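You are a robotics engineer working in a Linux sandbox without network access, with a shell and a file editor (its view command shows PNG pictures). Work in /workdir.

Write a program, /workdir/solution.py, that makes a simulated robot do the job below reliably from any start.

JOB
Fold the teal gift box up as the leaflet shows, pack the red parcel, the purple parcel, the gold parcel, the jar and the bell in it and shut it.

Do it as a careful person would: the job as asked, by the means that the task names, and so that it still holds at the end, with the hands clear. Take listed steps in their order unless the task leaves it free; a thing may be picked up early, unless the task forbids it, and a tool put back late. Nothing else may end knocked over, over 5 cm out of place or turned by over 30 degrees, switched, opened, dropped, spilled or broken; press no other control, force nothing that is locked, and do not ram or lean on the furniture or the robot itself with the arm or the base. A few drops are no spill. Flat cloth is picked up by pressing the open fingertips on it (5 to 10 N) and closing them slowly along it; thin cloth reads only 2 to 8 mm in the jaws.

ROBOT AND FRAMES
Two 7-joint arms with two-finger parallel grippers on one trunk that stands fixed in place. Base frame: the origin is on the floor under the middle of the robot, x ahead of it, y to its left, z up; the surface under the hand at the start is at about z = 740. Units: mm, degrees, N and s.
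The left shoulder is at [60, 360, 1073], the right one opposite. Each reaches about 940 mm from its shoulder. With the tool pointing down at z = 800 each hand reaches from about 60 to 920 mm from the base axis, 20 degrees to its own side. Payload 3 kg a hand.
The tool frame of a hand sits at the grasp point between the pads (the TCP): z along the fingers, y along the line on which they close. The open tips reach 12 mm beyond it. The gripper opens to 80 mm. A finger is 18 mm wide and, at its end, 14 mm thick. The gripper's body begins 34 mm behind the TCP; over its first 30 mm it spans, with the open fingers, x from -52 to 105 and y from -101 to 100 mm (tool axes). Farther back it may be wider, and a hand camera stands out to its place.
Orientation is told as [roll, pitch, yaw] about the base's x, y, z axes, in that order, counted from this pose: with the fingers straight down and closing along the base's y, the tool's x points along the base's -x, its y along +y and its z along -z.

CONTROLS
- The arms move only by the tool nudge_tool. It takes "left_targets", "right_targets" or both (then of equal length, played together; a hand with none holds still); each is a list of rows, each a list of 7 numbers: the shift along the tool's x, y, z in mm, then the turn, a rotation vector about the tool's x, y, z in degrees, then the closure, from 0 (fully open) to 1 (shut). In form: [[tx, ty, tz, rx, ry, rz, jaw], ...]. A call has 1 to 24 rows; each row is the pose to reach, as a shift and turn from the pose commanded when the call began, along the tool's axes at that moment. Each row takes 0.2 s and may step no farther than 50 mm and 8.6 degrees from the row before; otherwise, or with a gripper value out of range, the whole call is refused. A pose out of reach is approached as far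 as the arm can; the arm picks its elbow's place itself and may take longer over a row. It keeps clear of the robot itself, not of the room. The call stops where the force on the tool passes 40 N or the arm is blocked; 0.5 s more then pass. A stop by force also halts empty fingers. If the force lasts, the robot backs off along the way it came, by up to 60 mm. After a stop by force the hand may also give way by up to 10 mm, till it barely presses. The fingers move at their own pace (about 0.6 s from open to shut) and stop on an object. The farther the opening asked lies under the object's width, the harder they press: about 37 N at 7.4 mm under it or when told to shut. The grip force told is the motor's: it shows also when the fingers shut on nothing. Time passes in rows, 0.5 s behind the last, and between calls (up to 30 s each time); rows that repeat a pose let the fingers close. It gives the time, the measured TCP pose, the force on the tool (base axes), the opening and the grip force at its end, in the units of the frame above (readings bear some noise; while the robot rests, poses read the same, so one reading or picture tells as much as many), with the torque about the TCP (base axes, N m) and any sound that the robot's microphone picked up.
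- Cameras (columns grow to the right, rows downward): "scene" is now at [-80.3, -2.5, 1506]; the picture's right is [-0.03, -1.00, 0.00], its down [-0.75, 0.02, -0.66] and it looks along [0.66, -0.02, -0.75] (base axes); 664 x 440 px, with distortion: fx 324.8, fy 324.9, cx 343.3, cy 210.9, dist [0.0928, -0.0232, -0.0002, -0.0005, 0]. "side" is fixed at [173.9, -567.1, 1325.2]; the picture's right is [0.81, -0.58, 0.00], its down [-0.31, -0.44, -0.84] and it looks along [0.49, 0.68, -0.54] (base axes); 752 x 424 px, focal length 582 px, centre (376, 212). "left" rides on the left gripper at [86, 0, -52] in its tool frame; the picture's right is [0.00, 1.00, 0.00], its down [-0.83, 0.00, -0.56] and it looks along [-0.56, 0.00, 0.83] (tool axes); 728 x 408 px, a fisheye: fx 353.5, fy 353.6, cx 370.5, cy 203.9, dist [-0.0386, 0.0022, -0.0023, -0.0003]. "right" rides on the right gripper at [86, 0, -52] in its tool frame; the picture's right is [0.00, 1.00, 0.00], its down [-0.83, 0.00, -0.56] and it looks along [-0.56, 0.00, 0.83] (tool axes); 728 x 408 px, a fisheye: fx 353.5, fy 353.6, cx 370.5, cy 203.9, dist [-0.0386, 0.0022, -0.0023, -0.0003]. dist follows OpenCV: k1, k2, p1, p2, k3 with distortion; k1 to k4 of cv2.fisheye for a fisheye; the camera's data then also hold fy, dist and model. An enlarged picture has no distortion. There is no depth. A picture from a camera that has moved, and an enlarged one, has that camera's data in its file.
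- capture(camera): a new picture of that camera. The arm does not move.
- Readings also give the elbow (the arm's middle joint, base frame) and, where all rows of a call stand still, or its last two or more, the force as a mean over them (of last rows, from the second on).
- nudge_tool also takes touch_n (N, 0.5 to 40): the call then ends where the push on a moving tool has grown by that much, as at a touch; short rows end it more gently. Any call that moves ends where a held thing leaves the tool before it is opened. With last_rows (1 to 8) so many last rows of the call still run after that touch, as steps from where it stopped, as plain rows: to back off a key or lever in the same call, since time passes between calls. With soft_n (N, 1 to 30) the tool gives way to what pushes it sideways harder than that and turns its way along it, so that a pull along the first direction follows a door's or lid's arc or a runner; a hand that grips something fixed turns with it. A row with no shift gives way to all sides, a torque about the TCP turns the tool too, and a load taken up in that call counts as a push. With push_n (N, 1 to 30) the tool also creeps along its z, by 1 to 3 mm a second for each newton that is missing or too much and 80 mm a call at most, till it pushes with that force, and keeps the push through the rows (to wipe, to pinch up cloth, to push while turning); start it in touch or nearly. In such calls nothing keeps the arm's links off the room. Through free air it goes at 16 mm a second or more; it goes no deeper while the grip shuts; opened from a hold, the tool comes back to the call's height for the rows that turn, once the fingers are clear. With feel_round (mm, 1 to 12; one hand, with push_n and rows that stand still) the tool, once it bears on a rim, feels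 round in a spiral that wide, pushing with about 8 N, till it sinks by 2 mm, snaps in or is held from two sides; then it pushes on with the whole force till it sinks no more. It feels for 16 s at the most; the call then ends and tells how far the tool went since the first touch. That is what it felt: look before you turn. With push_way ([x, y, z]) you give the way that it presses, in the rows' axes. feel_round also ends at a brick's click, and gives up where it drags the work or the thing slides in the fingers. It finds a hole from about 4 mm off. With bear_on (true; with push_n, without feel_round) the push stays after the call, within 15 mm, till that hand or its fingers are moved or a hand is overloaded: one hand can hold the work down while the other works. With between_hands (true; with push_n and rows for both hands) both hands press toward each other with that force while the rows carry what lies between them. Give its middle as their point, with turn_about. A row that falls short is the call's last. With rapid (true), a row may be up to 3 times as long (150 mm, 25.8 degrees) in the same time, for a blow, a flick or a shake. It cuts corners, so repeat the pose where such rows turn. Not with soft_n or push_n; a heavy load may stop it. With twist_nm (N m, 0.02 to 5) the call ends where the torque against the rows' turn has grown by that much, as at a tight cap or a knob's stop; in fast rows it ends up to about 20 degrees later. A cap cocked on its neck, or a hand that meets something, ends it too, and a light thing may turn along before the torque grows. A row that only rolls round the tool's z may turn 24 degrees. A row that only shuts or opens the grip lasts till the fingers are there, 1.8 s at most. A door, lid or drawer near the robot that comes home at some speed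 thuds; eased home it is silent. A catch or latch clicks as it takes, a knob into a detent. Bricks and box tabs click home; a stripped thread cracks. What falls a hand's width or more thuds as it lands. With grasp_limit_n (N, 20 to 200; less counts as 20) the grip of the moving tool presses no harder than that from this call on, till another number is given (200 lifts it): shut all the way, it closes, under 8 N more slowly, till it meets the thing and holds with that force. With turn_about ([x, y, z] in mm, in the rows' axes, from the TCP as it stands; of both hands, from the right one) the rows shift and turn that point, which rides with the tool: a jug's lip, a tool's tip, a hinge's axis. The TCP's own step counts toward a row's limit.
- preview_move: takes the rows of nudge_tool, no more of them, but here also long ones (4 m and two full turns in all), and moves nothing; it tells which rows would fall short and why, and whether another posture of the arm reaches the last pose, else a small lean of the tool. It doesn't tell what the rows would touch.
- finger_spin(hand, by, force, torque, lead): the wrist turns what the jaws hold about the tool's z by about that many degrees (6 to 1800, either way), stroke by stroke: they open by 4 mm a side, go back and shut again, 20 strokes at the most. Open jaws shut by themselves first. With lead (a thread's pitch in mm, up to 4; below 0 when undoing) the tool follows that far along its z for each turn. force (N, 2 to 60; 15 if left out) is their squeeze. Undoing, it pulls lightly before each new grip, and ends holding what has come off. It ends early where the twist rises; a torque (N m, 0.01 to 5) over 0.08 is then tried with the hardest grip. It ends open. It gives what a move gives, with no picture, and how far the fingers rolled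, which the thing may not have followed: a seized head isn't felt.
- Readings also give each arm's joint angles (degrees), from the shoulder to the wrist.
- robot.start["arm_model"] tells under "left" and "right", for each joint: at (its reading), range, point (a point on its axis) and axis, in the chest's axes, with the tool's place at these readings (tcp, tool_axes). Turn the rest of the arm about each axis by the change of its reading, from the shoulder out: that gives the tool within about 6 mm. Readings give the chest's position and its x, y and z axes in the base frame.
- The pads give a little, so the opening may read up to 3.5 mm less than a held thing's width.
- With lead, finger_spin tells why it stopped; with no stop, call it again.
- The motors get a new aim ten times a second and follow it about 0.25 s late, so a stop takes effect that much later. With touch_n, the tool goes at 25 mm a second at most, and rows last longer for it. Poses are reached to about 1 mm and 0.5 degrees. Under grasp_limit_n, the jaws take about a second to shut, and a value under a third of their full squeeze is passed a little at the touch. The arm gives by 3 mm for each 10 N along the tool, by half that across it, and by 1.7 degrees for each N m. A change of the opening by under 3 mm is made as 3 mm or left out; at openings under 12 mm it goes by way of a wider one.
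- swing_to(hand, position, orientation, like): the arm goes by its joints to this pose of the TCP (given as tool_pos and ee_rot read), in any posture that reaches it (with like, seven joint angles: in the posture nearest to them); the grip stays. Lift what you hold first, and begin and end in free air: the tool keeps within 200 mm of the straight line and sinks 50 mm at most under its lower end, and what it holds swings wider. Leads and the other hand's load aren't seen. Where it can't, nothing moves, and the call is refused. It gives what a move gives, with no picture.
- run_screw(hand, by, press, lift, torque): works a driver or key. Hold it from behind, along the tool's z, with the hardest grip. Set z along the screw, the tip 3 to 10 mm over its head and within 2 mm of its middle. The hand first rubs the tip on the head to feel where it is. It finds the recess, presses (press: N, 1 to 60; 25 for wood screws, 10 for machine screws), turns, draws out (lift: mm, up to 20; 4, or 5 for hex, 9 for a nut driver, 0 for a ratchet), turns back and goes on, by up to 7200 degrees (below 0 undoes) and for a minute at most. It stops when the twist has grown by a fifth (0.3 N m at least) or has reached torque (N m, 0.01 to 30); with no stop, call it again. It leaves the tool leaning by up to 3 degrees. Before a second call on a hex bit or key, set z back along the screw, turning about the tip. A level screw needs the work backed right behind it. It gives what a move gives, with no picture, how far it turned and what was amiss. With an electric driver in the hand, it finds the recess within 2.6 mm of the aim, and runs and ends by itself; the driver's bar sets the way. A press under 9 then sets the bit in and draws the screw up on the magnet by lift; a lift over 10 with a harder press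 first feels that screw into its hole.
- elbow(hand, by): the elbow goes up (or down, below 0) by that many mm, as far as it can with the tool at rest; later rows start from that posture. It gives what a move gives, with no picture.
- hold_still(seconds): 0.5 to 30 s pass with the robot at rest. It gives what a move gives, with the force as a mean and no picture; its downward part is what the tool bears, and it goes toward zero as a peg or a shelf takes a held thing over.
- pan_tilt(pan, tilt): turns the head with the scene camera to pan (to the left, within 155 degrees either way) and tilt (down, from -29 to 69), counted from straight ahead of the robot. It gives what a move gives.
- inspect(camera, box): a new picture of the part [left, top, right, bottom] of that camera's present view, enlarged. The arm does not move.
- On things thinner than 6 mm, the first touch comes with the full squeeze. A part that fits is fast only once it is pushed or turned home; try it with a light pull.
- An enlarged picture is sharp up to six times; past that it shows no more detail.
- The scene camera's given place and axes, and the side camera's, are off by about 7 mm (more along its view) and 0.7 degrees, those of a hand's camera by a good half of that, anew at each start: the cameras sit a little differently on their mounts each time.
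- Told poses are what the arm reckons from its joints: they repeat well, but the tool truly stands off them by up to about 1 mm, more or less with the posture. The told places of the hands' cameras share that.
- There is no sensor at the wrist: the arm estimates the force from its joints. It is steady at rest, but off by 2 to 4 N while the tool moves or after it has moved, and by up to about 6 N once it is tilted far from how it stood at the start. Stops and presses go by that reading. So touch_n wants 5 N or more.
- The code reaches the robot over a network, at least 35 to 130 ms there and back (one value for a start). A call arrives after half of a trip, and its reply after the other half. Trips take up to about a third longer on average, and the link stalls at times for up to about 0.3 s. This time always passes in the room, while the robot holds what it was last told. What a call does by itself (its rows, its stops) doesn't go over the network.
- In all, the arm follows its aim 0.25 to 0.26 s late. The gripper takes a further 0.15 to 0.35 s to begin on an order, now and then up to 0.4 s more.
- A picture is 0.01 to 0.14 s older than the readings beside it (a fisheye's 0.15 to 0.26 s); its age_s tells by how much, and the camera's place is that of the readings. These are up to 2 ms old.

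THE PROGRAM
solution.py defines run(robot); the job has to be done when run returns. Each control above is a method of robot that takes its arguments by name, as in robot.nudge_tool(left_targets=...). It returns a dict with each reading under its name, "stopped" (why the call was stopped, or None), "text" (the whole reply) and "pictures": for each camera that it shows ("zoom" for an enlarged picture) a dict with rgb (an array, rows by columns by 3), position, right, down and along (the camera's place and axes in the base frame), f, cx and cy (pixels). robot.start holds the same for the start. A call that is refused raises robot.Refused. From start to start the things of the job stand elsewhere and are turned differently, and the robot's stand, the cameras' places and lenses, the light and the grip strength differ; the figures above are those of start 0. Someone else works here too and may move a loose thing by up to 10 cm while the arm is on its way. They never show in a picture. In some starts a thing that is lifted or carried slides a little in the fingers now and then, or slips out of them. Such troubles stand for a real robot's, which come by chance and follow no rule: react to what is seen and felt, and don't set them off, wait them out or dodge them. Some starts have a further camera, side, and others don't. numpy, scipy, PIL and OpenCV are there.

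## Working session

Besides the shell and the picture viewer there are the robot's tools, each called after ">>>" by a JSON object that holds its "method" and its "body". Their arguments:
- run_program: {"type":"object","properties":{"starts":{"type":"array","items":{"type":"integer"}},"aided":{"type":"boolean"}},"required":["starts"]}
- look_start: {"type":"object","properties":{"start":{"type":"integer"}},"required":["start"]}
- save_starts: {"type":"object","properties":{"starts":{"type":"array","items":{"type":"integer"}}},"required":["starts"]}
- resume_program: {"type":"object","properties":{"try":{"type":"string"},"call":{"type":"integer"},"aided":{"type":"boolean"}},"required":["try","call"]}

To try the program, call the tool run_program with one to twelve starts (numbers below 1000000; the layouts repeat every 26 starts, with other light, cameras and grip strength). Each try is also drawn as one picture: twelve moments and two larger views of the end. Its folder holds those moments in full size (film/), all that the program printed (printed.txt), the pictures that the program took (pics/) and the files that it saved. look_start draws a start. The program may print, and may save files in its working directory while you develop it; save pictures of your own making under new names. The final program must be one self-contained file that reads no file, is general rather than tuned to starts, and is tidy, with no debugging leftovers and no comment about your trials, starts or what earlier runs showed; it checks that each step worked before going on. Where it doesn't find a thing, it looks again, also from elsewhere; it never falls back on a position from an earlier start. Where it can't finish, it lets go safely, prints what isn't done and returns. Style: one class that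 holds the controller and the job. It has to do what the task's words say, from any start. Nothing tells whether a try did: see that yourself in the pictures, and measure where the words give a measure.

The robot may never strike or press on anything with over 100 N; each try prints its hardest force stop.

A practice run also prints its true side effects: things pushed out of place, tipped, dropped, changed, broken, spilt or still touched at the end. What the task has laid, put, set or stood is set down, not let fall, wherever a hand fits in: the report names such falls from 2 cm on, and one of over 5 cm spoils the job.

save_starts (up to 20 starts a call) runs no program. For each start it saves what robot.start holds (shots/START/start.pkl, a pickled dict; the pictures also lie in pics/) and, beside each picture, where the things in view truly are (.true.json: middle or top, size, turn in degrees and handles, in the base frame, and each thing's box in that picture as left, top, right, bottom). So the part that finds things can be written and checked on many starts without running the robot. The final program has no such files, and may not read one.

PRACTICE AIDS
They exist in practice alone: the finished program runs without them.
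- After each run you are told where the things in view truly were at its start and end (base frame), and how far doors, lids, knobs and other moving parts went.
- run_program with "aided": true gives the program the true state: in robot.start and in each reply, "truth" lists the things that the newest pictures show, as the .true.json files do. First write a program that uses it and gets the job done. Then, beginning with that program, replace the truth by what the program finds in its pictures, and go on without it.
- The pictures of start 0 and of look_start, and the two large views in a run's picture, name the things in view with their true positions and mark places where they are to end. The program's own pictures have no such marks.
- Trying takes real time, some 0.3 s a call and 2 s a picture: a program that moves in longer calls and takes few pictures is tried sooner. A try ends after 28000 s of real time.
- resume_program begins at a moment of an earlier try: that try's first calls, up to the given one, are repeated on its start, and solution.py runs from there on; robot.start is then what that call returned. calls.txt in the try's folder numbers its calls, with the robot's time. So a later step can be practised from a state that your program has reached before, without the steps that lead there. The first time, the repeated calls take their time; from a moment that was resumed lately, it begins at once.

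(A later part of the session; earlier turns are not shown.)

```bash
cd /workdir; ./p | cut -c1-200
```

```text
/workdir/runs/023_start0
   touch [-169.4   -0.1    0.7] [-80.4  -0.1   3.8] -2.0 F[-4.5  2.8 17.5] w80.1 g0.1  box[568.0, 123.0, 741.0] y4.0 t0
   press k3.0 [-169.4   -0.1    0.7] [-80.4  -0.1   3.8] -2.0 F[-5.6  4.2 23. ] w80.1 g0.0  box[568.0, 123.0, 741.0] y4.0 t0
  stopped: stopped in row 1 (left hand): the force on the tool passed its limit at 40 N (the readings are from after the stop)
   sq [-166.2   -0.9    1.5] [-82.2  -0.9   4.2] -1.9 F[-0.4 -1.5  1.2] w75.0 g0.1  box[569.0, 122.0, 741.0] y4.0 t0
   sq [-164.7    0.2    1. ] [-83.7   0.2   3.8] -2.0 F[-1.3 -0.2  0.7] w72.0 g0.8  box[570.0, 123.0, 741.0] y4.0 t0
   sq [-163.3   -0.7    1.4] [-85.4  -0.7   4.1] -2.0 F[-1.6 -0.3  1.3] w68.9 g0.1  box[571.0, 123.0, 741.0] y4.0 t0
   ph4 [-160.2   -0.5    6.7] [-83.4  -0.8   3.2] 2.6 F[-7.5  1.6 19.4] w67.8 g0.1 LS=1.1 box[573.0, 123.0, 741.0] y4.0 t0
   sq [-157.3   -0.6    6.2] [-84.   -0.8   3.1] 2.4 F[-2.7  1.8 18.6] w64.4 g0.2 LS=1.1 box[573.0, 123.0, 741.0] y4.0 t0
   open [-159.2   -0.3    6.6] [-81.3  -0.5   3.7] 2.1 F[0.5 0.6 1.9] w68.9 g0.0 LS=1.1 box[574.0, 123.0, 741.0] y4.0 t0
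   rel [-160.1    0.7   59.1] [-71.3   0.7  59.3] -0.1 F[-0.5 -0.4 -1.2] w79.8 g0.1 LS=1.1 box[574.0, 124.0, 742.0] y4.0 t0
   touch [169.2   0.6   1.7] [111.9   0.7   3.9] -2.2 F[-3.5  1.9 13. ] w48.4 g1.6  box[574.0, 124.0, 741.0] y4.0 t0
   press k2.2 [170.4   0.1   1.4] [112.4   0.3   3.8] -2.3 F[-7.5  3.5 22. ] w49.0 g3.7  box[575.0, 123.0, 741.0] y4.0 t0
   sq [169.   -0.3   1.6] [114.7  -0.1   3.8] -2.3 F[-6.1  1.4 21.2] w45.4 g5.6  box[577.0, 123.0, 741.0] y4.0 t0
   sq [168.7   0.1   1.9] [115.3  -0.    3.9] -2.2 F[-5.2  1.2 21.2] w44.5 g11.3  box[577.0, 123.0, 741.0] y4.0 t0
   ph4 [168.7   0.2   6.7] [115.6   0.    3.4] 3.5 F[-1.3  1.7 17.5] w44.2 g9.6 RS=6.3 box[577.0, 123.0, 741.0] y4.0 t0
   ph10 [167.9   0.4  11.5] [115.6   0.1   2.7] 9.5 F[ 1.   0.6 16.1] w44.0 g9.4 RS=12.8 box[577.0, 123.0, 741.0] y4.0 t0
   ph16 [166.1   0.   17.1] [115.6  -0.2   3.2] 15.3 F[-0.4  2.2 15.6] w43.4 g7.8 RS=20.1 box[577.0, 123.0, 741.0] y4.0 t0
   ph22 [162.1   0.4  22.3] [116.   -0.    3.9] 21.7 F[ 0.7  0.4 17.2] w40.6 g0.1 RS=5.3 box[577.0, 123.0, 741.0] y4.0 t0
   sq [159.7  -0.1  20.9] [116.8  -0.3   3.7] 21.8 F[-3.1 -0.4 18.9] w37.2 g0.1 RS=5.3 box[578.0, 123.0, 741.0] y4.0 t0
   open [162.    0.7  23.7] [115.1   0.5   5.3] 21.5 F[ 0.5 -0.8  2.8] w41.4 g0.0 RS=5.3 box[577.0, 123.0, 741.0] y4.0 t0
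   rel [163.9   0.7  60.4] [99.7  0.7 60.2] 0.2 F[ 0.3 -1.2  1.2] w55.2 g0.2 RS=5.3 box[575.0, 123.0, 741.0] y4.0 t0
   touch [169.5   1.1   3.6] [112.9   1.1   3.8] -0.2 F[-2.8  1.1 11.4] w47.6 g1.8 RS=5.3 box[575.0, 123.0, 741.0] y4.0 t0
   press k2.0 [170.1   0.8   3.1] [113.2   0.9   3.6] -0.5 F[-4.7  2.6 22.4] w47.9 g2.9 RS=5.3 box[576.0, 123.0, 741.0] y4.0 t0
   sq [168.    0.5   3. ] [114.2   0.7   3.7] -0.7 F[-5.8  1.6 23.1] w44.8 g3.1 RS=5.4 box[577.0, 123.0, 741.0] y4.0 t0
   sq [168.    0.4   3.3] [116.2   0.2   3.6] -0.3 F[-5.6  3.2 23.7] w42.8 g7.3 RS=5.9 box[577.0, 123.0, 741.0] y4.0 t0
   sq [168.    0.3   3.6] [117.    0.1   3.7] -0.1 F[-2.8  1.3 21.3] w42.0 g14.3 RS=6.1 box[578.0, 123.0, 741.0] y4.0 t0
   ph6 [167.7   0.2   8.6] [117.3   0.    3.2] 6.1 F[ 4.4  1.8 18.8] w41.7 g13.6 RS=12.6 box[578.0, 123.0, 741.0] y4.0 t0
   ph12 [166.5   0.5  13.3] [117.4   0.3   3. ] 11.8 F[ 5.1  1.2 18. ] w41.2 g12.4 RS=18.8 box[578.0, 123.0, 741.0] y4.0 t0
   ph18 [164.7   0.2  18.8] [117.2  -0.    3.6] 17.8 F[ 3.2  0.7 19.8] w40.9 g10.2 RS=26.5 box[578.0, 123.0, 741.0] y4.0 t0
   ph24 [162.1   0.4  23.8] [117.    0.1   3.9] 23.8 F[ 5.5  0.5 21.5] w40.3 g8.4 RS=33.7 box[577.0, 123.0, 741.0] y4.0 t0
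   ph28 [160.    0.4  27. ] [117.3   0.2   4.2] 28.1 F[ 5.8  3.6 20.7] w39.5 g6.1 RS=38.9 box[577.0, 123.0, 741.0] y4.0 t0
   sq [159.9   0.1  27. ] [118.6  -0.2   4.8] 28.2 F[ 6.6  3.9 20. ] w37.8 g11.7 RS=38.6 box[577.0, 122.0, 741.0] y4.0 t0
   open [161.6   0.1  29.7] [117.3  -0.2   5.9] 28.2 F[ 2.7 -0.4  3.1] w41.2 g0.0 RS=15.4 box[570.0, 122.0, 741.0] y3.0 t0
   rel [164.7   1.4  60.2] [100.8   1.2  60.1] 0.1 F[-0.3 -0.7  0.3] w54.9 g0.0 RS=15.4 box[566.0, 123.0, 741.0] y3.0 t0
#44 hold: l [136.3  53.2  17.6] F[ 3.4 -1.3  6. ] w59.9 | r [-29.6 -59.6  16.9] F[-3.8 -5.4 16.6] w9.5 || FW=0.6 RS=15.4 LS=1.0 box[565.0, 125.0, 741.0] y3.0 t0
#45 top 70: l [109.4  54.3  47.2] F[4.5 2.  1.8] w60.5 | r [-29.5 -59.1  16.9] F[-3.6 -4.8 16.6] w9.5 || FW=0.6 RS=65.2 LS=1.0 box[565.0, 125.0, 741.0] y4.0 t0
#46 rel: l [134.8  53.7  17.6] F[0.3 2.6 2.2] w59.9 | r [-29.4 -58.7  16.7] F[-3.  -4.6 16.4] w9.5 || FW=0.6 RS=28.5 LS=1.0 box[565.0, 125.0, 741.0] y4.0 t0
#47 top 90: l [94.  54.1 50.1] F[ 5.5 -0.4  1.9] w60.5 | r [-29.3 -58.5  17. ] F[-2.5 -3.2 16.1] w9.5 || FW=0.6 RS=85.5 LS=1.0 box[565.0, 126.0, 741.0] y4.0 t0
#48 rel: l [132.1  53.4  22.7] F[0.7 0.6 0.4] w59.9 | r [-29.2 -58.6  17. ] F[-2.3 -2.9 16. ] w9.5 || RS=41.6 FW=0.6 LS=1.0 box[565.0, 126.0, 741.0] y4.0 t0
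#49 top 105: l [84.3 53.  49.6] F[ 4.1 -1.4  1.6] w60.5 | r [-29.1 -58.5  17. ] F[-2.2 -3.2 15.8] w9.5 || FW=0.6 RS=99.3 LS=1.0 box[565.0, 126.0, 741.0] y4.0 t0
#50 rel: l [129.4  52.9  26.9] F[ 0.1  0.1 -0.2] w59.9 | r [-29.1 -58.5  17. ] F[-2.5 -3.  16.4] w9.5 || RS=49.1 FW=0.6 LS=1.0 box[565.0, 126.0, 741.0] y4.0 t0
#51 top 120: l [75.5 52.9 46.4] F[3.1 0.5 4.9] w60.5 | r [-29.  -58.4  17. ] F[-1.6 -2.5 15.7] w9.5 || FW=0.6 RS=115.3 LS=1.0 box[565.0, 126.0, 741.0] y4.0 t0
#52 held: l [75.2 53.  46.2] F[2.8 1.1 4.5] w60.2 | r [-28.9 -58.3  17. ] F[-1.3 -2.3 15.5] w9.5 || FW=0.6 RS=115.9 LS=1.0 box[565.0, 127.0, 741.0] y4.0 t0
#53 rel: l [127.5  53.5  30.6] F[ 1.1 -0.2  1.5] w59.9 | r [-28.9 -58.3  17. ] F[-1.6 -2.4 15.8] w9.5 || RS=68.0 FW=0.6 LS=1.0 box[565.0, 127.0, 741.0] y4.0 t0
#54 top 135: l [67.9 53.1 41.1] F[ 3.9 -0.7  2.8] w60.2 | r [-28.8 -58.2  17. ] F[-1.4 -2.3 15.5] w9.5 || RS=131.3 LS=1.0 box[565.0, 127.0, 741.0] y4.0 t0
#55 rel: l [124.1  53.2  34.2] F[2.2 0.5 0.7] w59.9 | r [-28.8 -58.2  17. ] F[-1.3 -1.9 15.5] w9.5 || RS=71.5 LS=1.0 box[565.0, 127.0, 741.0] y4.0 t0
#56 top 150: l [64.5 53.1 37.9] F[ 4.8  0.7 11.4] w60.5 | r [-28.8 -58.2  17. ] F[-0.8 -1.9 15. ] w9.5 || RS=138.0 RBE=-5.7 LS=1.0 RFE=-5.8 box[565.0, 127.0, 741.0] y4.0 t0
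#57 rel: l [120.5  53.6  37.3] F[ 0.  -1.1 -0.4] w59.9 | r [-28.8 -57.9  16.9] F[-1.5 -2.1 15.8] w9.5 || RS=75.7 RBE=-0.9 LS=1.0 RFE=-0.8 box[565.0, 127.0, 741.0] y4.0 t0
#58 top 165: l [62.7 53.3 35. ] F[ 5.5 -0.6 20.6] w60.8 | r [-28.8 -57.9  16.9] F[-0.1 -1.2 14.2] w9.5 || RS=143.1 RBE=-15.8 LS=1.0 RFE=-15.9 box[565.0, 127.0, 741.0] y4.0 t0
#59 rel: l [117.5  53.8  40.9] F[-0.2  0.2  1.2] w59.9 | r [-28.8 -57.9  16.9] F[-0.9 -1.8 14.9] w9.5 || RS=79.9 RBE=-7.9 LS=1.0 RFE=-7.8 box[565.0, 127.0, 741.0] y4.0 t0
#60 later: l [117.3  53.7  40.9] F[-0.1  0.4  1. ] w59.9 | r [-28.4 -57.7  16.9] F[-0.1 -1.5 14.9] w9.5 || RS=79.8 RBE=-7.9 LS=0.9 RFE=-7.8 box[565.0, 127.0, 741.0] y4.0 t0
```

```bash
cd /workdir; ls; wc -l lib.py prim.py arm.py solution.py
```

```text
__pycache__
arm.py
lib.py
m
p
pics
prim.py
runs
shots
solution.py
start0
tools
view
  105 lib.py
   33 prim.py
   38 arm.py
   28 solution.py
  204 total
```

```bash
cd /workdir; cat lib.py prim.py solution.py
```

```text
import numpy as np, cv2, json, pickle, time
from scipy.spatial.transform import Rotation as Rot
np.set_printoptions(precision=1,suppress=True,linewidth=200)
R0=np.diag([-1.,1,-1])
def rot(rpy): return Rot.from_euler('xyz',rpy,degrees=True).as_matrix()@R0
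def rpy_of(R): return Rot.from_matrix(R@R0).as_euler('xyz',degrees=True)
def Rx(a): return Rot.from_euler('x',a,degrees=True).as_matrix()
def Ry(a): return Rot.from_euler('y',a,degrees=True).as_matrix()
def Rz(a): return Rot.from_euler('z',a,degrees=True).as_matrix()
def V(*a): return np.array(a,float)
class Bot:
    def __init__(s,robot):
        s.robot=robot; s.last=robot.start; s.cmd={}; s.jaw={}; s.truth={}; s.n=0
        s.note(robot.start)
        for h in ('left','right'):
            s.sync(h); s.jaw[h]=float(np.clip(1-s.last[h+'_gripper_width']/80,0,1))
    def note(s,r):
        if 'left_tool_pos' in r: s.last=r
        for t in r.get('truth') or []: s.truth[t['name'].replace('teal gift box ','')]=t
        return r
    def call(s,name,**k):
        s.n+=1
        return s.note(getattr(s.robot,name)(**k))
    def pos(s,h): return np.array(s.last[h+'_tool_pos'],float)
    def R(s,h): return rot(s.last[h+'_ee_rot'])
    def F(s,h): return np.array(s.last[h+'_wrist_force'],float)
    def sync(s,h): s.cmd[h]=(s.pos(h),s.R(h))
    def swing(s,h,p,R,**k):
        r=s.call('swing_to',hand=h,position=list(map(float,p)),orientation=list(map(float,rpy_of(R))),**k)
        s.cmd[h]=(np.array(p,float),R); return r
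    def move(s,left=None,right=None,step=40,turn=8,**k):
        ways={h:w for h,w in (('left',left),('right',right)) if w is not None}
        n=len(next(iter(ways.values())))
        cur={h:(*s.cmd[h],s.jaw[h]) for h in ways}; rows={h:[] for h in ways}
        for i in range(n):
            tgt={}; m=1
            for h,w in ways.items():
                p,R,j=(list(w[i])+[None]*3)[:3]
                t=(cur[h][0] if p is None else np.array(p,float),cur[h][1] if R is None else R,cur[h][2] if j is None else j)
                tgt[h]=t
                m=max(m,int(np.ceil(np.linalg.norm(t[0]-cur[h][0])/step-1e-6)),int(np.ceil(np.degrees(Rot.from_matrix(cur[h][1].T@t[1]).magnitude())/turn-1e-6)))
            for h,t in tgt.items():
                c=cur[h]; rv=Rot.from_matrix(c[1].T@t[1]).as_rotvec()
                for q in range(1,m+1):
                    f=q/m
                    rows[h].append((c[0]+f*(t[0]-c[0]),c[1]@Rot.from_rotvec(f*rv).as_matrix(),t[2]))
                cur[h]=t
        N=len(next(iter(rows.values())))
        i=0
        while i<N:
            e=min(N,i+24)
            for h in ways:
                while np.degrees(Rot.from_matrix(s.cmd[h][1].T@rows[h][e-1][1]).magnitude())>170: e-=1
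            args={}
            for h in ways:
                p0,Rr=s.cmd[h]
                args[h+'_targets']=[[*map(float,Rr.T@(p-p0)),*map(float,Rot.from_matrix(Rr.T@R).as_rotvec(degrees=True)),float(j)] for p,R,j in rows[h][i:e]]
            r=s.call('nudge_tool',**args,**k)
            for h in ways:
                s.cmd[h]=rows[h][e-1][:2]; s.jaw[h]=rows[h][e-1][2]
            if r['stopped']:
                print('  stopped:',r['stopped'].split(';')[0][:150])
                for h in ways: s.sync(h)
                return r
            i=e
        return r
    def go(s,h,*w,**k): return s.move(**{h:list(w)},**k)
    def setbox(s,x,y,yaw,z=740.):
        s.o=V(x,y,z); s.B=Rz(yaw); s.yaw=yaw
    def W(s,u,v,w): return s.o+s.B@V(u,v,w)
    def loc(s,p): return s.B.T@(np.array(p)-s.o)
    def O(s,yaw=0,ru=0,rv=0): return s.B@Ry(rv)@Rx(ru)@Rz(yaw)@R0
    def show(s,tag='',hands=('left','right')):
        t=' | '.join(f"{h[0]} {s.loc(s.pos(h))} F{s.B.T@s.F(h)} w{s.last[h+'_gripper_width']}" for h in hands)
        snd=[l for l in s.last['text'].split('\n') if 'sound' in l or 'heard' in l]
        print(f'#{s.n} {tag}: {t} || {s.angles()}',*snd)
    def angles(s,r=None):
        T=(r or s.last).get('truth') or []
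        b=[t for t in T if t['name']=='teal gift box']
        ab=lambda n:''.join(w[0].upper() for w in n.replace('teal gift box ','').split())
        return ' '.join(f"{ab(t['name'])}={t['now']}" for t in T if 'now' in t and 'gift' in t['name'] and abs(t['now'])>0.5)+' '+' '.join(f"box{t['centre']} y{t['yaw']} t{t['tilt']}" for t in b)
    def zoom(s,cam,p,size,pic=None):
        pic=pic or s.pics[cam]
        c=project(pic,np.array([p]))[0]; d=np.linalg.norm(np.array(p)-pic['position']); h=size/d*pic['f']/2
        H,W=pic['rgb'].shape[:2]
        box=[int(max(0,c[0]-h*W/H)),int(max(0,c[1]-h)),int(min(W,c[0]+h*W/H)),int(min(H,c[1]+h))]
        return s.call('inspect',camera=cam,box=box)
def project(pic,P):
    A=np.array([pic['right'],pic['down'],pic['along']]); c=(np.asarray(P,float)-pic['position'])@A.T
    x,y=c[...,0]/c[...,2],c[...,1]/c[...,2]; m=pic.get('model')
    if m=='fisheye':
        r=np.hypot(c[...,0],c[...,1])+1e-9; th=np.arctan2(r,c[...,2]); k=pic['dist']; t2=th*th
        d=th*(1+t2*(k[0]+t2*(k[1]+t2*(k[2]+t2*k[3])))); x,y=d*c[...,0]/r,d*c[...,1]/r
    elif m=='radial':
        k1,k2,p1,p2,k3=pic['dist']; r2=x*x+y*y; g=1+r2*(k1+r2*(k2+r2*k3))
        x,y=x*g+2*p1*x*y+p2*(r2+2*x*x),y*g+p1*(r2+2*y*y)+2*p2*x*y
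    return np.stack([pic['f']*x+pic['cx'],pic.get('fy',pic['f'])*y+pic['cy']],-1)
def loadpic(path):
    p=json.load(open(path.replace('.png','.json')))
    for k in ('position','right','down','along'): p[k]=np.array(p[k])
    p['rgb']=cv2.imread(path)[:,:,::-1].copy(); return p
def print(*a,**k):
    if not __import__("os").environ.get("ROBOT_DEV_LOG"): return __import__("builtins").print(*a,**k)
    import builtins
    with open('log.txt','a') as f: builtins.print(*a,file=f)
from lib import *
sin=lambda a:np.sin(np.radians(a)); cos=lambda a:np.cos(np.radians(a))
J=lambda w:float(np.clip(1-w/80,0,1))
UP=V(0,0,1)
def turn(ax,a): return Rot.from_rotvec(np.array(ax,float)*np.radians(a)).as_matrix()
class Job(Bot):
    def locate(s):
        t=s.truth['teal gift box']; s.setbox(*t['centre'][:2],t['yaw'])
    def ang(s,n): return s.truth[n]['now']
    def g(s,h): return s.last[h+'_grip_force']
    def T(s,psi,lean=0,roll=0): return Rz(psi)@Ry(lean)@Rx(roll)@R0
    def at(s,p,R,w=None,off=(0,0,0)):
        return (s.W(*(V(*p)-R@V(*off))),s.B@R,None if w is None else J(w))
    def tip(s,h,off): return s.loc(s.pos(h)+s.R(h)@V(*off))
    def rock(s,h,H,e,psi,L,a0,phi1,D=9,P=25):
        H=V(*H); e=V(*e); ax=np.cross(UP,e); R1=s.T(psi); sy=np.sign(R1[:,1]@e)
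        def inner(D,z,w,phi,wc): return s.at(H-e*D+UP*z,turn(ax,-phi)@R1,wc,(0,-sy*(w/2+9),12))
        wd=lambda:s.last[h+'_gripper_width']
        def show(t): print('  ',t,s.tip(h,(0,sy*wd()/2,12)),s.tip(h,(0,-sy*(wd()/2+9),12)),f"{np.degrees(np.arcsin(sy*s.R(h)[2,1])):.1f} F{s.B.T@s.F(h)} w{wd()} g{s.g(h)}",s.angles())
        r0=L*cos(a0)+1.5*sin(a0); w=r0+3+D-9; t0=-2 if a0<4 else 0
        s.go(h,inner(D,60,w,t0,w)); s.go(h,inner(D,14,w,t0,w),step=20); s.go(h,inner(D,-2,w,t0,w),step=3); show('touch')
        zt=s.tip(h,(0,-sy*(w/2+9),12))[2]; k=np.clip(s.F(h)[2]/(zt+2),1.5,3); zi=zt-P/k
        s.go(h,inner(D,zi,w,t0,w),step=3); show(f'press k{k:.1f}')
        wc=w; phi=t0; ww=w
        while True:
            for i in range(3):
                if s.g(h)>(9 if phi==t0 else 7.5): break
                wc-=3.2; s.go(h,(None,None,J(wc))); show('sq')
                if phi>t0 and s.g(h)<4: phi1=0; break
            if phi>=phi1: break
            phi=min(phi1,phi+6); s.go(h,inner(D,zi,wd()+2,phi,wc),turn=2); show(f'ph{phi}')
        s.go(h,(None,None,J(wd()+4))); show('open')
        w=wd(); s.go(h,inner(D,8,w,phi,w),inner(D+5,10,w,phi,w+14),inner(D+5,60,w,0,w+14),step=6); show('rel')
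import sys,os
sys.path.insert(0,'/workdir')
os.environ["ROBOT_DEV_LOG"]="1"
from prim import *
def run(robot):
    b=Job(robot); b.pics=robot.start['pictures']; b.locate()
    L=44.5
    b.go('right',(V(500,-400,1050),))
    for sg,n in ((-1,'left side'),(1,'right side')):
        a0=0
        for i in range(1 if sg<0 else 2):
            b.locate(); b.rock('left',(sg*121.5,0,0),(sg,0,0),-90,L,a0,28,D=9 if sg>0 else 40); a0=b.ang(n)
    b.locate()
    if b.ang('right side')<15: return
    def push(a):
        if a<90: r,z=L*cos(a)+1.5*sin(a),max(3,1.5+L*sin(a)-1.5*cos(a)-9)
        else: r,z=(L-9)*cos(a)+1.5*sin(a),1.5+(L-9)*sin(a)-1.5*cos(a)
        R=b.T(-90,-12); return b.at((121.5+r,50,z),R,60,(0,30*np.sign(R[0,1]),12))
    a0=b.ang('right side')-20
    b.go('left',push(a0))
    R=b.T(60,-10)
    b.go('right',b.at((-30,-60,150),R,10)); b.go('right',b.at((-30,-60,25),R,10)); b.go('right',b.at((-30,-60,9),R,10),step=3); b.show('hold')
    for top in (70,90,105,120,135,150,165):
        b.go('left',*[push(a) for a in np.linspace(a0,top,12)]); b.show(f'top {top}')
        if top==120: b.call('hold_still',seconds=10); b.show('held')
        a0=max(10,top*0.4-10)
        b.go('left',*[push(a) for a in np.linspace(top,a0,12)]); b.show('rel')
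    b.call('hold_still',seconds=30); b.show('later')
```

View /workdir/view/leaf1.png

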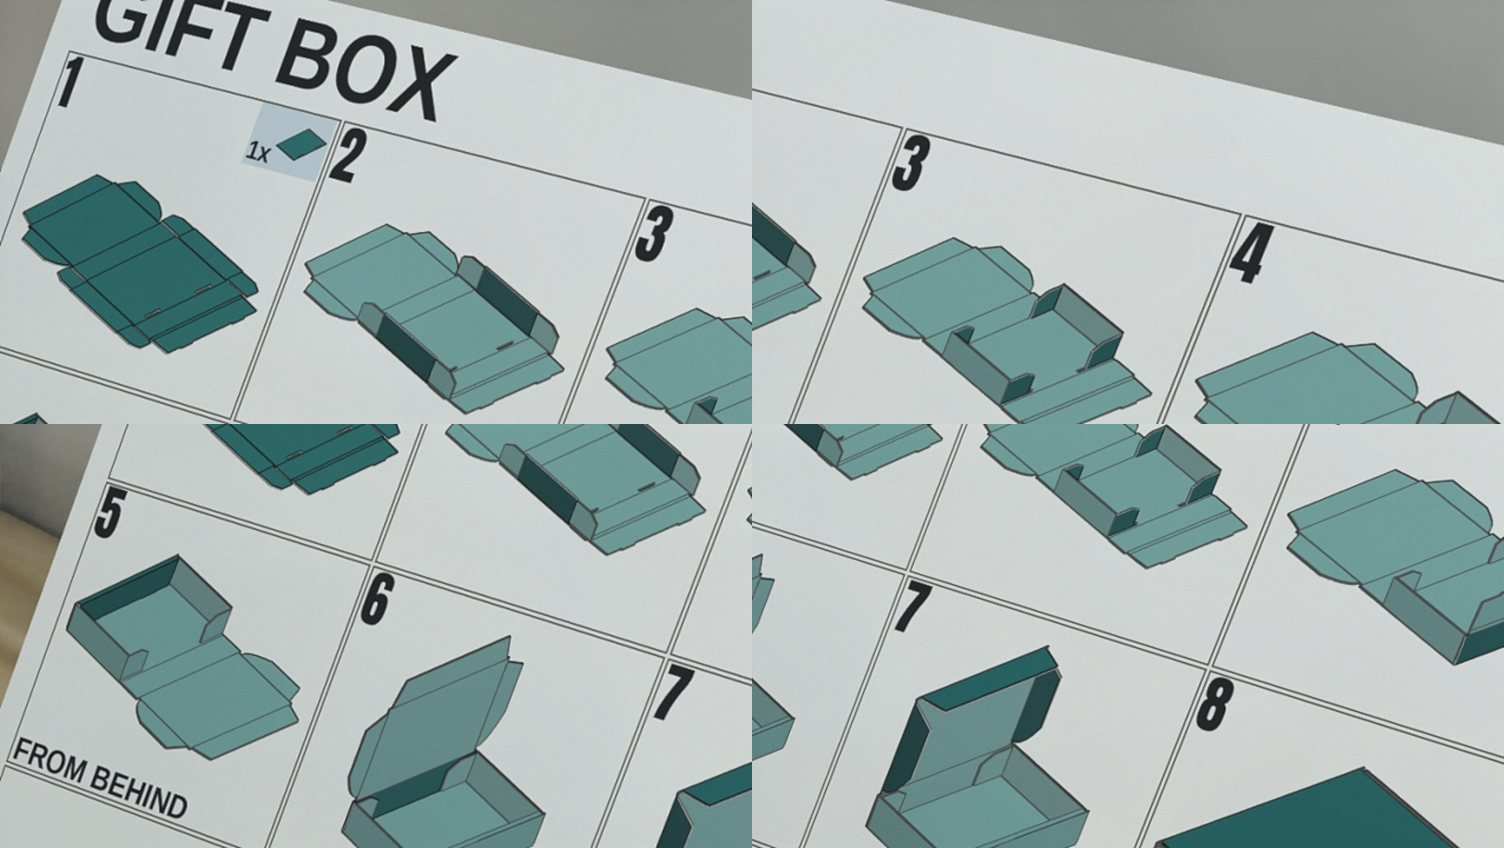

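View /workdir/start0/pics/000_side.png

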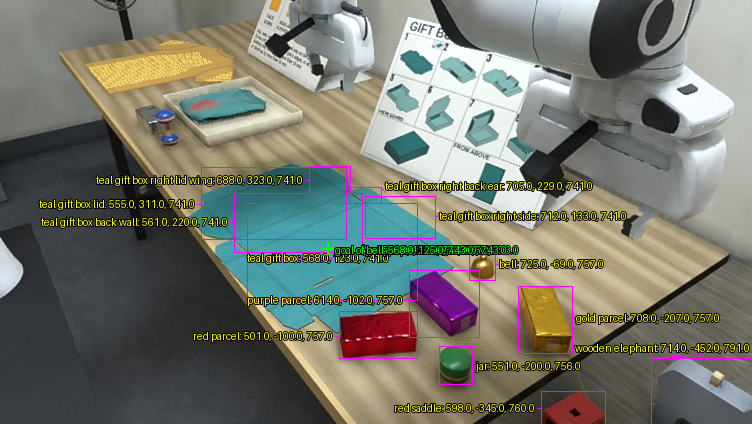

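```bash
cd /workdir; ls runs | tail -3; ./p | tail -60; cat p m; ls runs/023*/ runs/023*/film
```

```text
021_start0
022_start0
023_start0
/workdir/runs/023_start0
   touch [-169.4   -0.1    0.7] [-80.4  -0.1   3.8] -2.0 F[-4.5  2.8 17.5] w80.1 g0.1  box[568.0, 123.0, 741.0] y4.0 t0
   press k3.0 [-169.4   -0.1    0.7] [-80.4  -0.1   3.8] -2.0 F[-5.6  4.2 23. ] w80.1 g0.0  box[568.0, 123.0, 741.0] y4.0 t0
  stopped: stopped in row 1 (left hand): the force on the tool passed its limit at 40 N (the readings are from after the stop)
   sq [-166.2   -0.9    1.5] [-82.2  -0.9   4.2] -1.9 F[-0.4 -1.5  1.2] w75.0 g0.1  box[569.0, 122.0, 741.0] y4.0 t0
   sq [-164.7    0.2    1. ] [-83.7   0.2   3.8] -2.0 F[-1.3 -0.2  0.7] w72.0 g0.8  box[570.0, 123.0, 741.0] y4.0 t0
   sq [-163.3   -0.7    1.4] [-85.4  -0.7   4.1] -2.0 F[-1.6 -0.3  1.3] w68.9 g0.1  box[571.0, 123.0, 741.0] y4.0 t0
   ph4 [-160.2   -0.5    6.7] [-83.4  -0.8   3.2] 2.6 F[-7.5  1.6 19.4] w67.8 g0.1 LS=1.1 box[573.0, 123.0, 741.0] y4.0 t0
   sq [-157.3   -0.6    6.2] [-84.   -0.8   3.1] 2.4 F[-2.7  1.8 18.6] w64.4 g0.2 LS=1.1 box[573.0, 123.0, 741.0] y4.0 t0
   open [-159.2   -0.3    6.6] [-81.3  -0.5   3.7] 2.1 F[0.5 0.6 1.9] w68.9 g0.0 LS=1.1 box[574.0, 123.0, 741.0] y4.0 t0
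   rel [-160.1    0.7   59.1] [-71.3   0.7  59.3] -0.1 F[-0.5 -0.4 -1.2] w79.8 g0.1 LS=1.1 box[574.0, 124.0, 742.0] y4.0 t0
   touch [169.2   0.6   1.7] [111.9   0.7   3.9] -2.2 F[-3.5  1.9 13. ] w48.4 g1.6  box[574.0, 124.0, 741.0] y4.0 t0
   press k2.2 [170.4   0.1   1.4] [112.4   0.3   3.8] -2.3 F[-7.5  3.5 22. ] w49.0 g3.7  box[575.0, 123.0, 741.0] y4.0 t0
   sq [169.   -0.3   1.6] [114.7  -0.1   3.8] -2.3 F[-6.1  1.4 21.2] w45.4 g5.6  box[577.0, 123.0, 741.0] y4.0 t0
   sq [168.7   0.1   1.9] [115.3  -0.    3.9] -2.2 F[-5.2  1.2 21.2] w44.5 g11.3  box[577.0, 123.0, 741.0] y4.0 t0
   ph4 [168.7   0.2   6.7] [115.6   0.    3.4] 3.5 F[-1.3  1.7 17.5] w44.2 g9.6 RS=6.3 box[577.0, 123.0, 741.0] y4.0 t0
   ph10 [167.9   0.4  11.5] [115.6   0.1   2.7] 9.5 F[ 1.   0.6 16.1] w44.0 g9.4 RS=12.8 box[577.0, 123.0, 741.0] y4.0 t0
   ph16 [166.1   0.   17.1] [115.6  -0.2   3.2] 15.3 F[-0.4  2.2 15.6] w43.4 g7.8 RS=20.1 box[577.0, 123.0, 741.0] y4.0 t0
   ph22 [162.1   0.4  22.3] [116.   -0.    3.9] 21.7 F[ 0.7  0.4 17.2] w40.6 g0.1 RS=5.3 box[577.0, 123.0, 741.0] y4.0 t0
   sq [159.7  -0.1  20.9] [116.8  -0.3   3.7] 21.8 F[-3.1 -0.4 18.9] w37.2 g0.1 RS=5.3 box[578.0, 123.0, 741.0] y4.0 t0
   open [162.    0.7  23.7] [115.1   0.5   5.3] 21.5 F[ 0.5 -0.8  2.8] w41.4 g0.0 RS=5.3 box[577.0, 123.0, 741.0] y4.0 t0
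   rel [163.9   0.7  60.4] [99.7  0.7 60.2] 0.2 F[ 0.3 -1.2  1.2] w55.2 g0.2 RS=5.3 box[575.0, 123.0, 741.0] y4.0 t0
   touch [169.5   1.1   3.6] [112.9   1.1   3.8] -0.2 F[-2.8  1.1 11.4] w47.6 g1.8 RS=5.3 box[575.0, 123.0, 741.0] y4.0 t0
   press k2.0 [170.1   0.8   3.1] [113.2   0.9   3.6] -0.5 F[-4.7  2.6 22.4] w47.9 g2.9 RS=5.3 box[576.0, 123.0, 741.0] y4.0 t0
   sq [168.    0.5   3. ] [114.2   0.7   3.7] -0.7 F[-5.8  1.6 23.1] w44.8 g3.1 RS=5.4 box[577.0, 123.0, 741.0] y4.0 t0
   sq [168.    0.4   3.3] [116.2   0.2   3.6] -0.3 F[-5.6  3.2 23.7] w42.8 g7.3 RS=5.9 box[577.0, 123.0, 741.0] y4.0 t0
   sq [168.    0.3   3.6] [117.    0.1   3.7] -0.1 F[-2.8  1.3 21.3] w42.0 g14.3 RS=6.1 box[578.0, 123.0, 741.0] y4.0 t0
   ph6 [167.7   0.2   8.6] [117.3   0.    3.2] 6.1 F[ 4.4  1.8 18.8] w41.7 g13.6 RS=12.6 box[578.0, 123.0, 741.0] y4.0 t0
   ph12 [166.5   0.5  13.3] [117.4   0.3   3. ] 11.8 F[ 5.1  1.2 18. ] w41.2 g12.4 RS=18.8 box[578.0, 123.0, 741.0] y4.0 t0
   ph18 [164.7   0.2  18.8] [117.2  -0.    3.6] 17.8 F[ 3.2  0.7 19.8] w40.9 g10.2 RS=26.5 box[578.0, 123.0, 741.0] y4.0 t0
   ph24 [162.1   0.4  23.8] [117.    0.1   3.9] 23.8 F[ 5.5  0.5 21.5] w40.3 g8.4 RS=33.7 box[577.0, 123.0, 741.0] y4.0 t0
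   ph28 [160.    0.4  27. ] [117.3   0.2   4.2] 28.1 F[ 5.8  3.6 20.7] w39.5 g6.1 RS=38.9 box[577.0, 123.0, 741.0] y4.0 t0
   sq [159.9   0.1  27. ] [118.6  -0.2   4.8] 28.2 F[ 6.6  3.9 20. ] w37.8 g11.7 RS=38.6 box[577.0, 122.0, 741.0] y4.0 t0
   open [161.6   0.1  29.7] [117.3  -0.2   5.9] 28.2 F[ 2.7 -0.4  3.1] w41.2 g0.0 RS=15.4 box[570.0, 122.0, 741.0] y3.0 t0
   rel [164.7   1.4  60.2] [100.8   1.2  60.1] 0.1 F[-0.3 -0.7  0.3] w54.9 g0.0 RS=15.4 box[566.0, 123.0, 741.0] y3.0 t0
#44 hold: l [136.3  53.2  17.6] F[ 3.4 -1.3  6. ] w59.9 | r [-29.6 -59.6  16.9] F[-3.8 -5.4 16.6] w9.5 || FW=0.6 RS=15.4 LS=1.0 box[565.0, 125.0, 741.0] y3.0 t0
#45 top 70: l [109.4  54.3  47.2] F[4.5 2.  1.8] w60.5 | r [-29.5 -59.1  16.9] F[-3.6 -4.8 16.6] w9.5 || FW=0.6 RS=65.2 LS=1.0 box[565.0, 125.0, 741.0] y4.0 t0
#46 rel: l [134.8  53.7  17.6] F[0.3 2.6 2.2] w59.9 | r [-29.4 -58.7  16.7] F[-3.  -4.6 16.4] w9.5 || FW=0.6 RS=28.5 LS=1.0 box[565.0, 125.0, 741.0] y4.0 t0
#47 top 90: l [94.  54.1 50.1] F[ 5.5 -0.4  1.9] w60.5 | r [-29.3 -58.5  17. ] F[-2.5 -3.2 16.1] w9.5 || FW=0.6 RS=85.5 LS=1.0 box[565.0, 126.0, 741.0] y4.0 t0
#48 rel: l [132.1  53.4  22.7] F[0.7 0.6 0.4] w59.9 | r [-29.2 -58.6  17. ] F[-2.3 -2.9 16. ] w9.5 || RS=41.6 FW=0.6 LS=1.0 box[565.0, 126.0, 741.0] y4.0 t0
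#49 top 105: l [84.3 53.  49.6] F[ 4.1 -1.4  1.6] w60.5 | r [-29.1 -58.5  17. ] F[-2.2 -3.2 15.8] w9.5 || FW=0.6 RS=99.3 LS=1.0 box[565.0, 126.0, 741.0] y4.0 t0
#50 rel: l [129.4  52.9  26.9] F[ 0.1  0.1 -0.2] w59.9 | r [-29.1 -58.5  17. ] F[-2.5 -3.  16.4] w9.5 || RS=49.1 FW=0.6 LS=1.0 box[565.0, 126.0, 741.0] y4.0 t0
#51 top 120: l [75.5 52.9 46.4] F[3.1 0.5 4.9] w60.5 | r [-29.  -58.4  17. ] F[-1.6 -2.5 15.7] w9.5 || FW=0.6 RS=115.3 LS=1.0 box[565.0, 126.0, 741.0] y4.0 t0
#52 held: l [75.2 53.  46.2] F[2.8 1.1 4.5] w60.2 | r [-28.9 -58.3  17. ] F[-1.3 -2.3 15.5] w9.5 || FW=0.6 RS=115.9 LS=1.0 box[565.0, 127.0, 741.0] y4.0 t0
#53 rel: l [127.5  53.5  30.6] F[ 1.1 -0.2  1.5] w59.9 | r [-28.9 -58.3  17. ] F[-1.6 -2.4 15.8] w9.5 || RS=68.0 FW=0.6 LS=1.0 box[565.0, 127.0, 741.0] y4.0 t0
#54 top 135: l [67.9 53.1 41.1] F[ 3.9 -0.7  2.8] w60.2 | r [-28.8 -58.2  17. ] F[-1.4 -2.3 15.5] w9.5 || RS=131.3 LS=1.0 box[565.0, 127.0, 741.0] y4.0 t0
#55 rel: l [124.1  53.2  34.2] F[2.2 0.5 0.7] w59.9 | r [-28.8 -58.2  17. ] F[-1.3 -1.9 15.5] w9.5 || RS=71.5 LS=1.0 box[565.0, 127.0, 741.0] y4.0 t0
#56 top 150: l [64.5 53.1 37.9] F[ 4.8  0.7 11.4] w60.5 | r [-28.8 -58.2  17. ] F[-0.8 -1.9 15. ] w9.5 || RS=138.0 RBE=-5.7 LS=1.0 RFE=-5.8 box[565.0, 127.0, 741.0] y4.0 t0
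#57 rel: l [120.5  53.6  37.3] F[ 0.  -1.1 -0.4] w59.9 | r [-28.8 -57.9  16.9] F[-1.5 -2.1 15.8] w9.5 || RS=75.7 RBE=-0.9 LS=1.0 RFE=-0.8 box[565.0, 127.0, 741.0] y4.0 t0
#58 top 165: l [62.7 53.3 35. ] F[ 5.5 -0.6 20.6] w60.8 | r [-28.8 -57.9  16.9] F[-0.1 -1.2 14.2] w9.5 || RS=143.1 RBE=-15.8 LS=1.0 RFE=-15.9 box[565.0, 127.0, 741.0] y4.0 t0
#59 rel: l [117.5  53.8  40.9] F[-0.2  0.2  1.2] w59.9 | r [-28.8 -57.9  16.9] F[-0.9 -1.8 14.9] w9.5 || RS=79.9 RBE=-7.9 LS=1.0 RFE=-7.8 box[565.0, 127.0, 741.0] y4.0 t0
#60 later: l [117.3  53.7  40.9] F[-0.1  0.4  1. ] w59.9 | r [-28.4 -57.7  16.9] F[-0.1 -1.5 14.9] w9.5 || RS=79.8 RBE=-7.9 LS=0.9 RFE=-7.8 box[565.0, 127.0, 741.0] y4.0 t0
#!/bin/bash
d=$(ls -d /workdir/runs/* | sort | tail -${1:-1}); for x in $d; do echo $x; cat $x/log.txt 2>/dev/null; grep -v -E "^(left_|right_|chest|head|time_s)" $x/printed.txt; done
#!/usr/bin/env python3
# montage of last run's pictures: ./m [run-offset|dir] pattern cols width [indices]
import sys,glob,cv2,numpy as np,os
a=sys.argv[1:]
d=sorted(glob.glob('/workdir/runs/*'))[-int(a[0])] if a[0].isdigit() else a[0]
fs=sorted(glob.glob(d+'/pics/'+a[1]+'.png'))+sorted(glob.glob(d+'/'+a[1]+'.png'))
cols=int(a[2]); w=int(a[3])
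if len(a)>4: fs=eval('np.array(fs)['+a[4]+']').tolist()
ims=[]
for f in fs:
    i=cv2.imread(f); h=int(w*0.58); s=min(w/i.shape[1],h/i.shape[0]); i=cv2.resize(i,None,fx=s,fy=s,interpolation=cv2.INTER_AREA)
    c=np.zeros((h,w,3),np.uint8); c[:i.shape[0],:i.shape[1]]=i[:h,:w]; cv2.putText(c,os.path.basename(f)[:-4],(4,14),0,.5,(0,255,255),1); ims.append(c)
while len(ims)%cols: ims.append(ims[0]*0)
cv2.imwrite('/workdir/view/m.png',np.vstack([np.hstack(ims[i:i+cols]) for i in range(0,len(ims),cols)])); print(d,len(fs))
runs/023_start0/:
calls.txt
film
film.png
log.txt
pics
printed.txt
solution.py

runs/023_start0/film:
00_0s.png
01_11s.png
02_22s.png
03_35s.png
04_47s.png
05_59s.png
06_71s.png
07_83s.png
08_95s.png
09_112s.png
10_127s.png
11_157s.png
```

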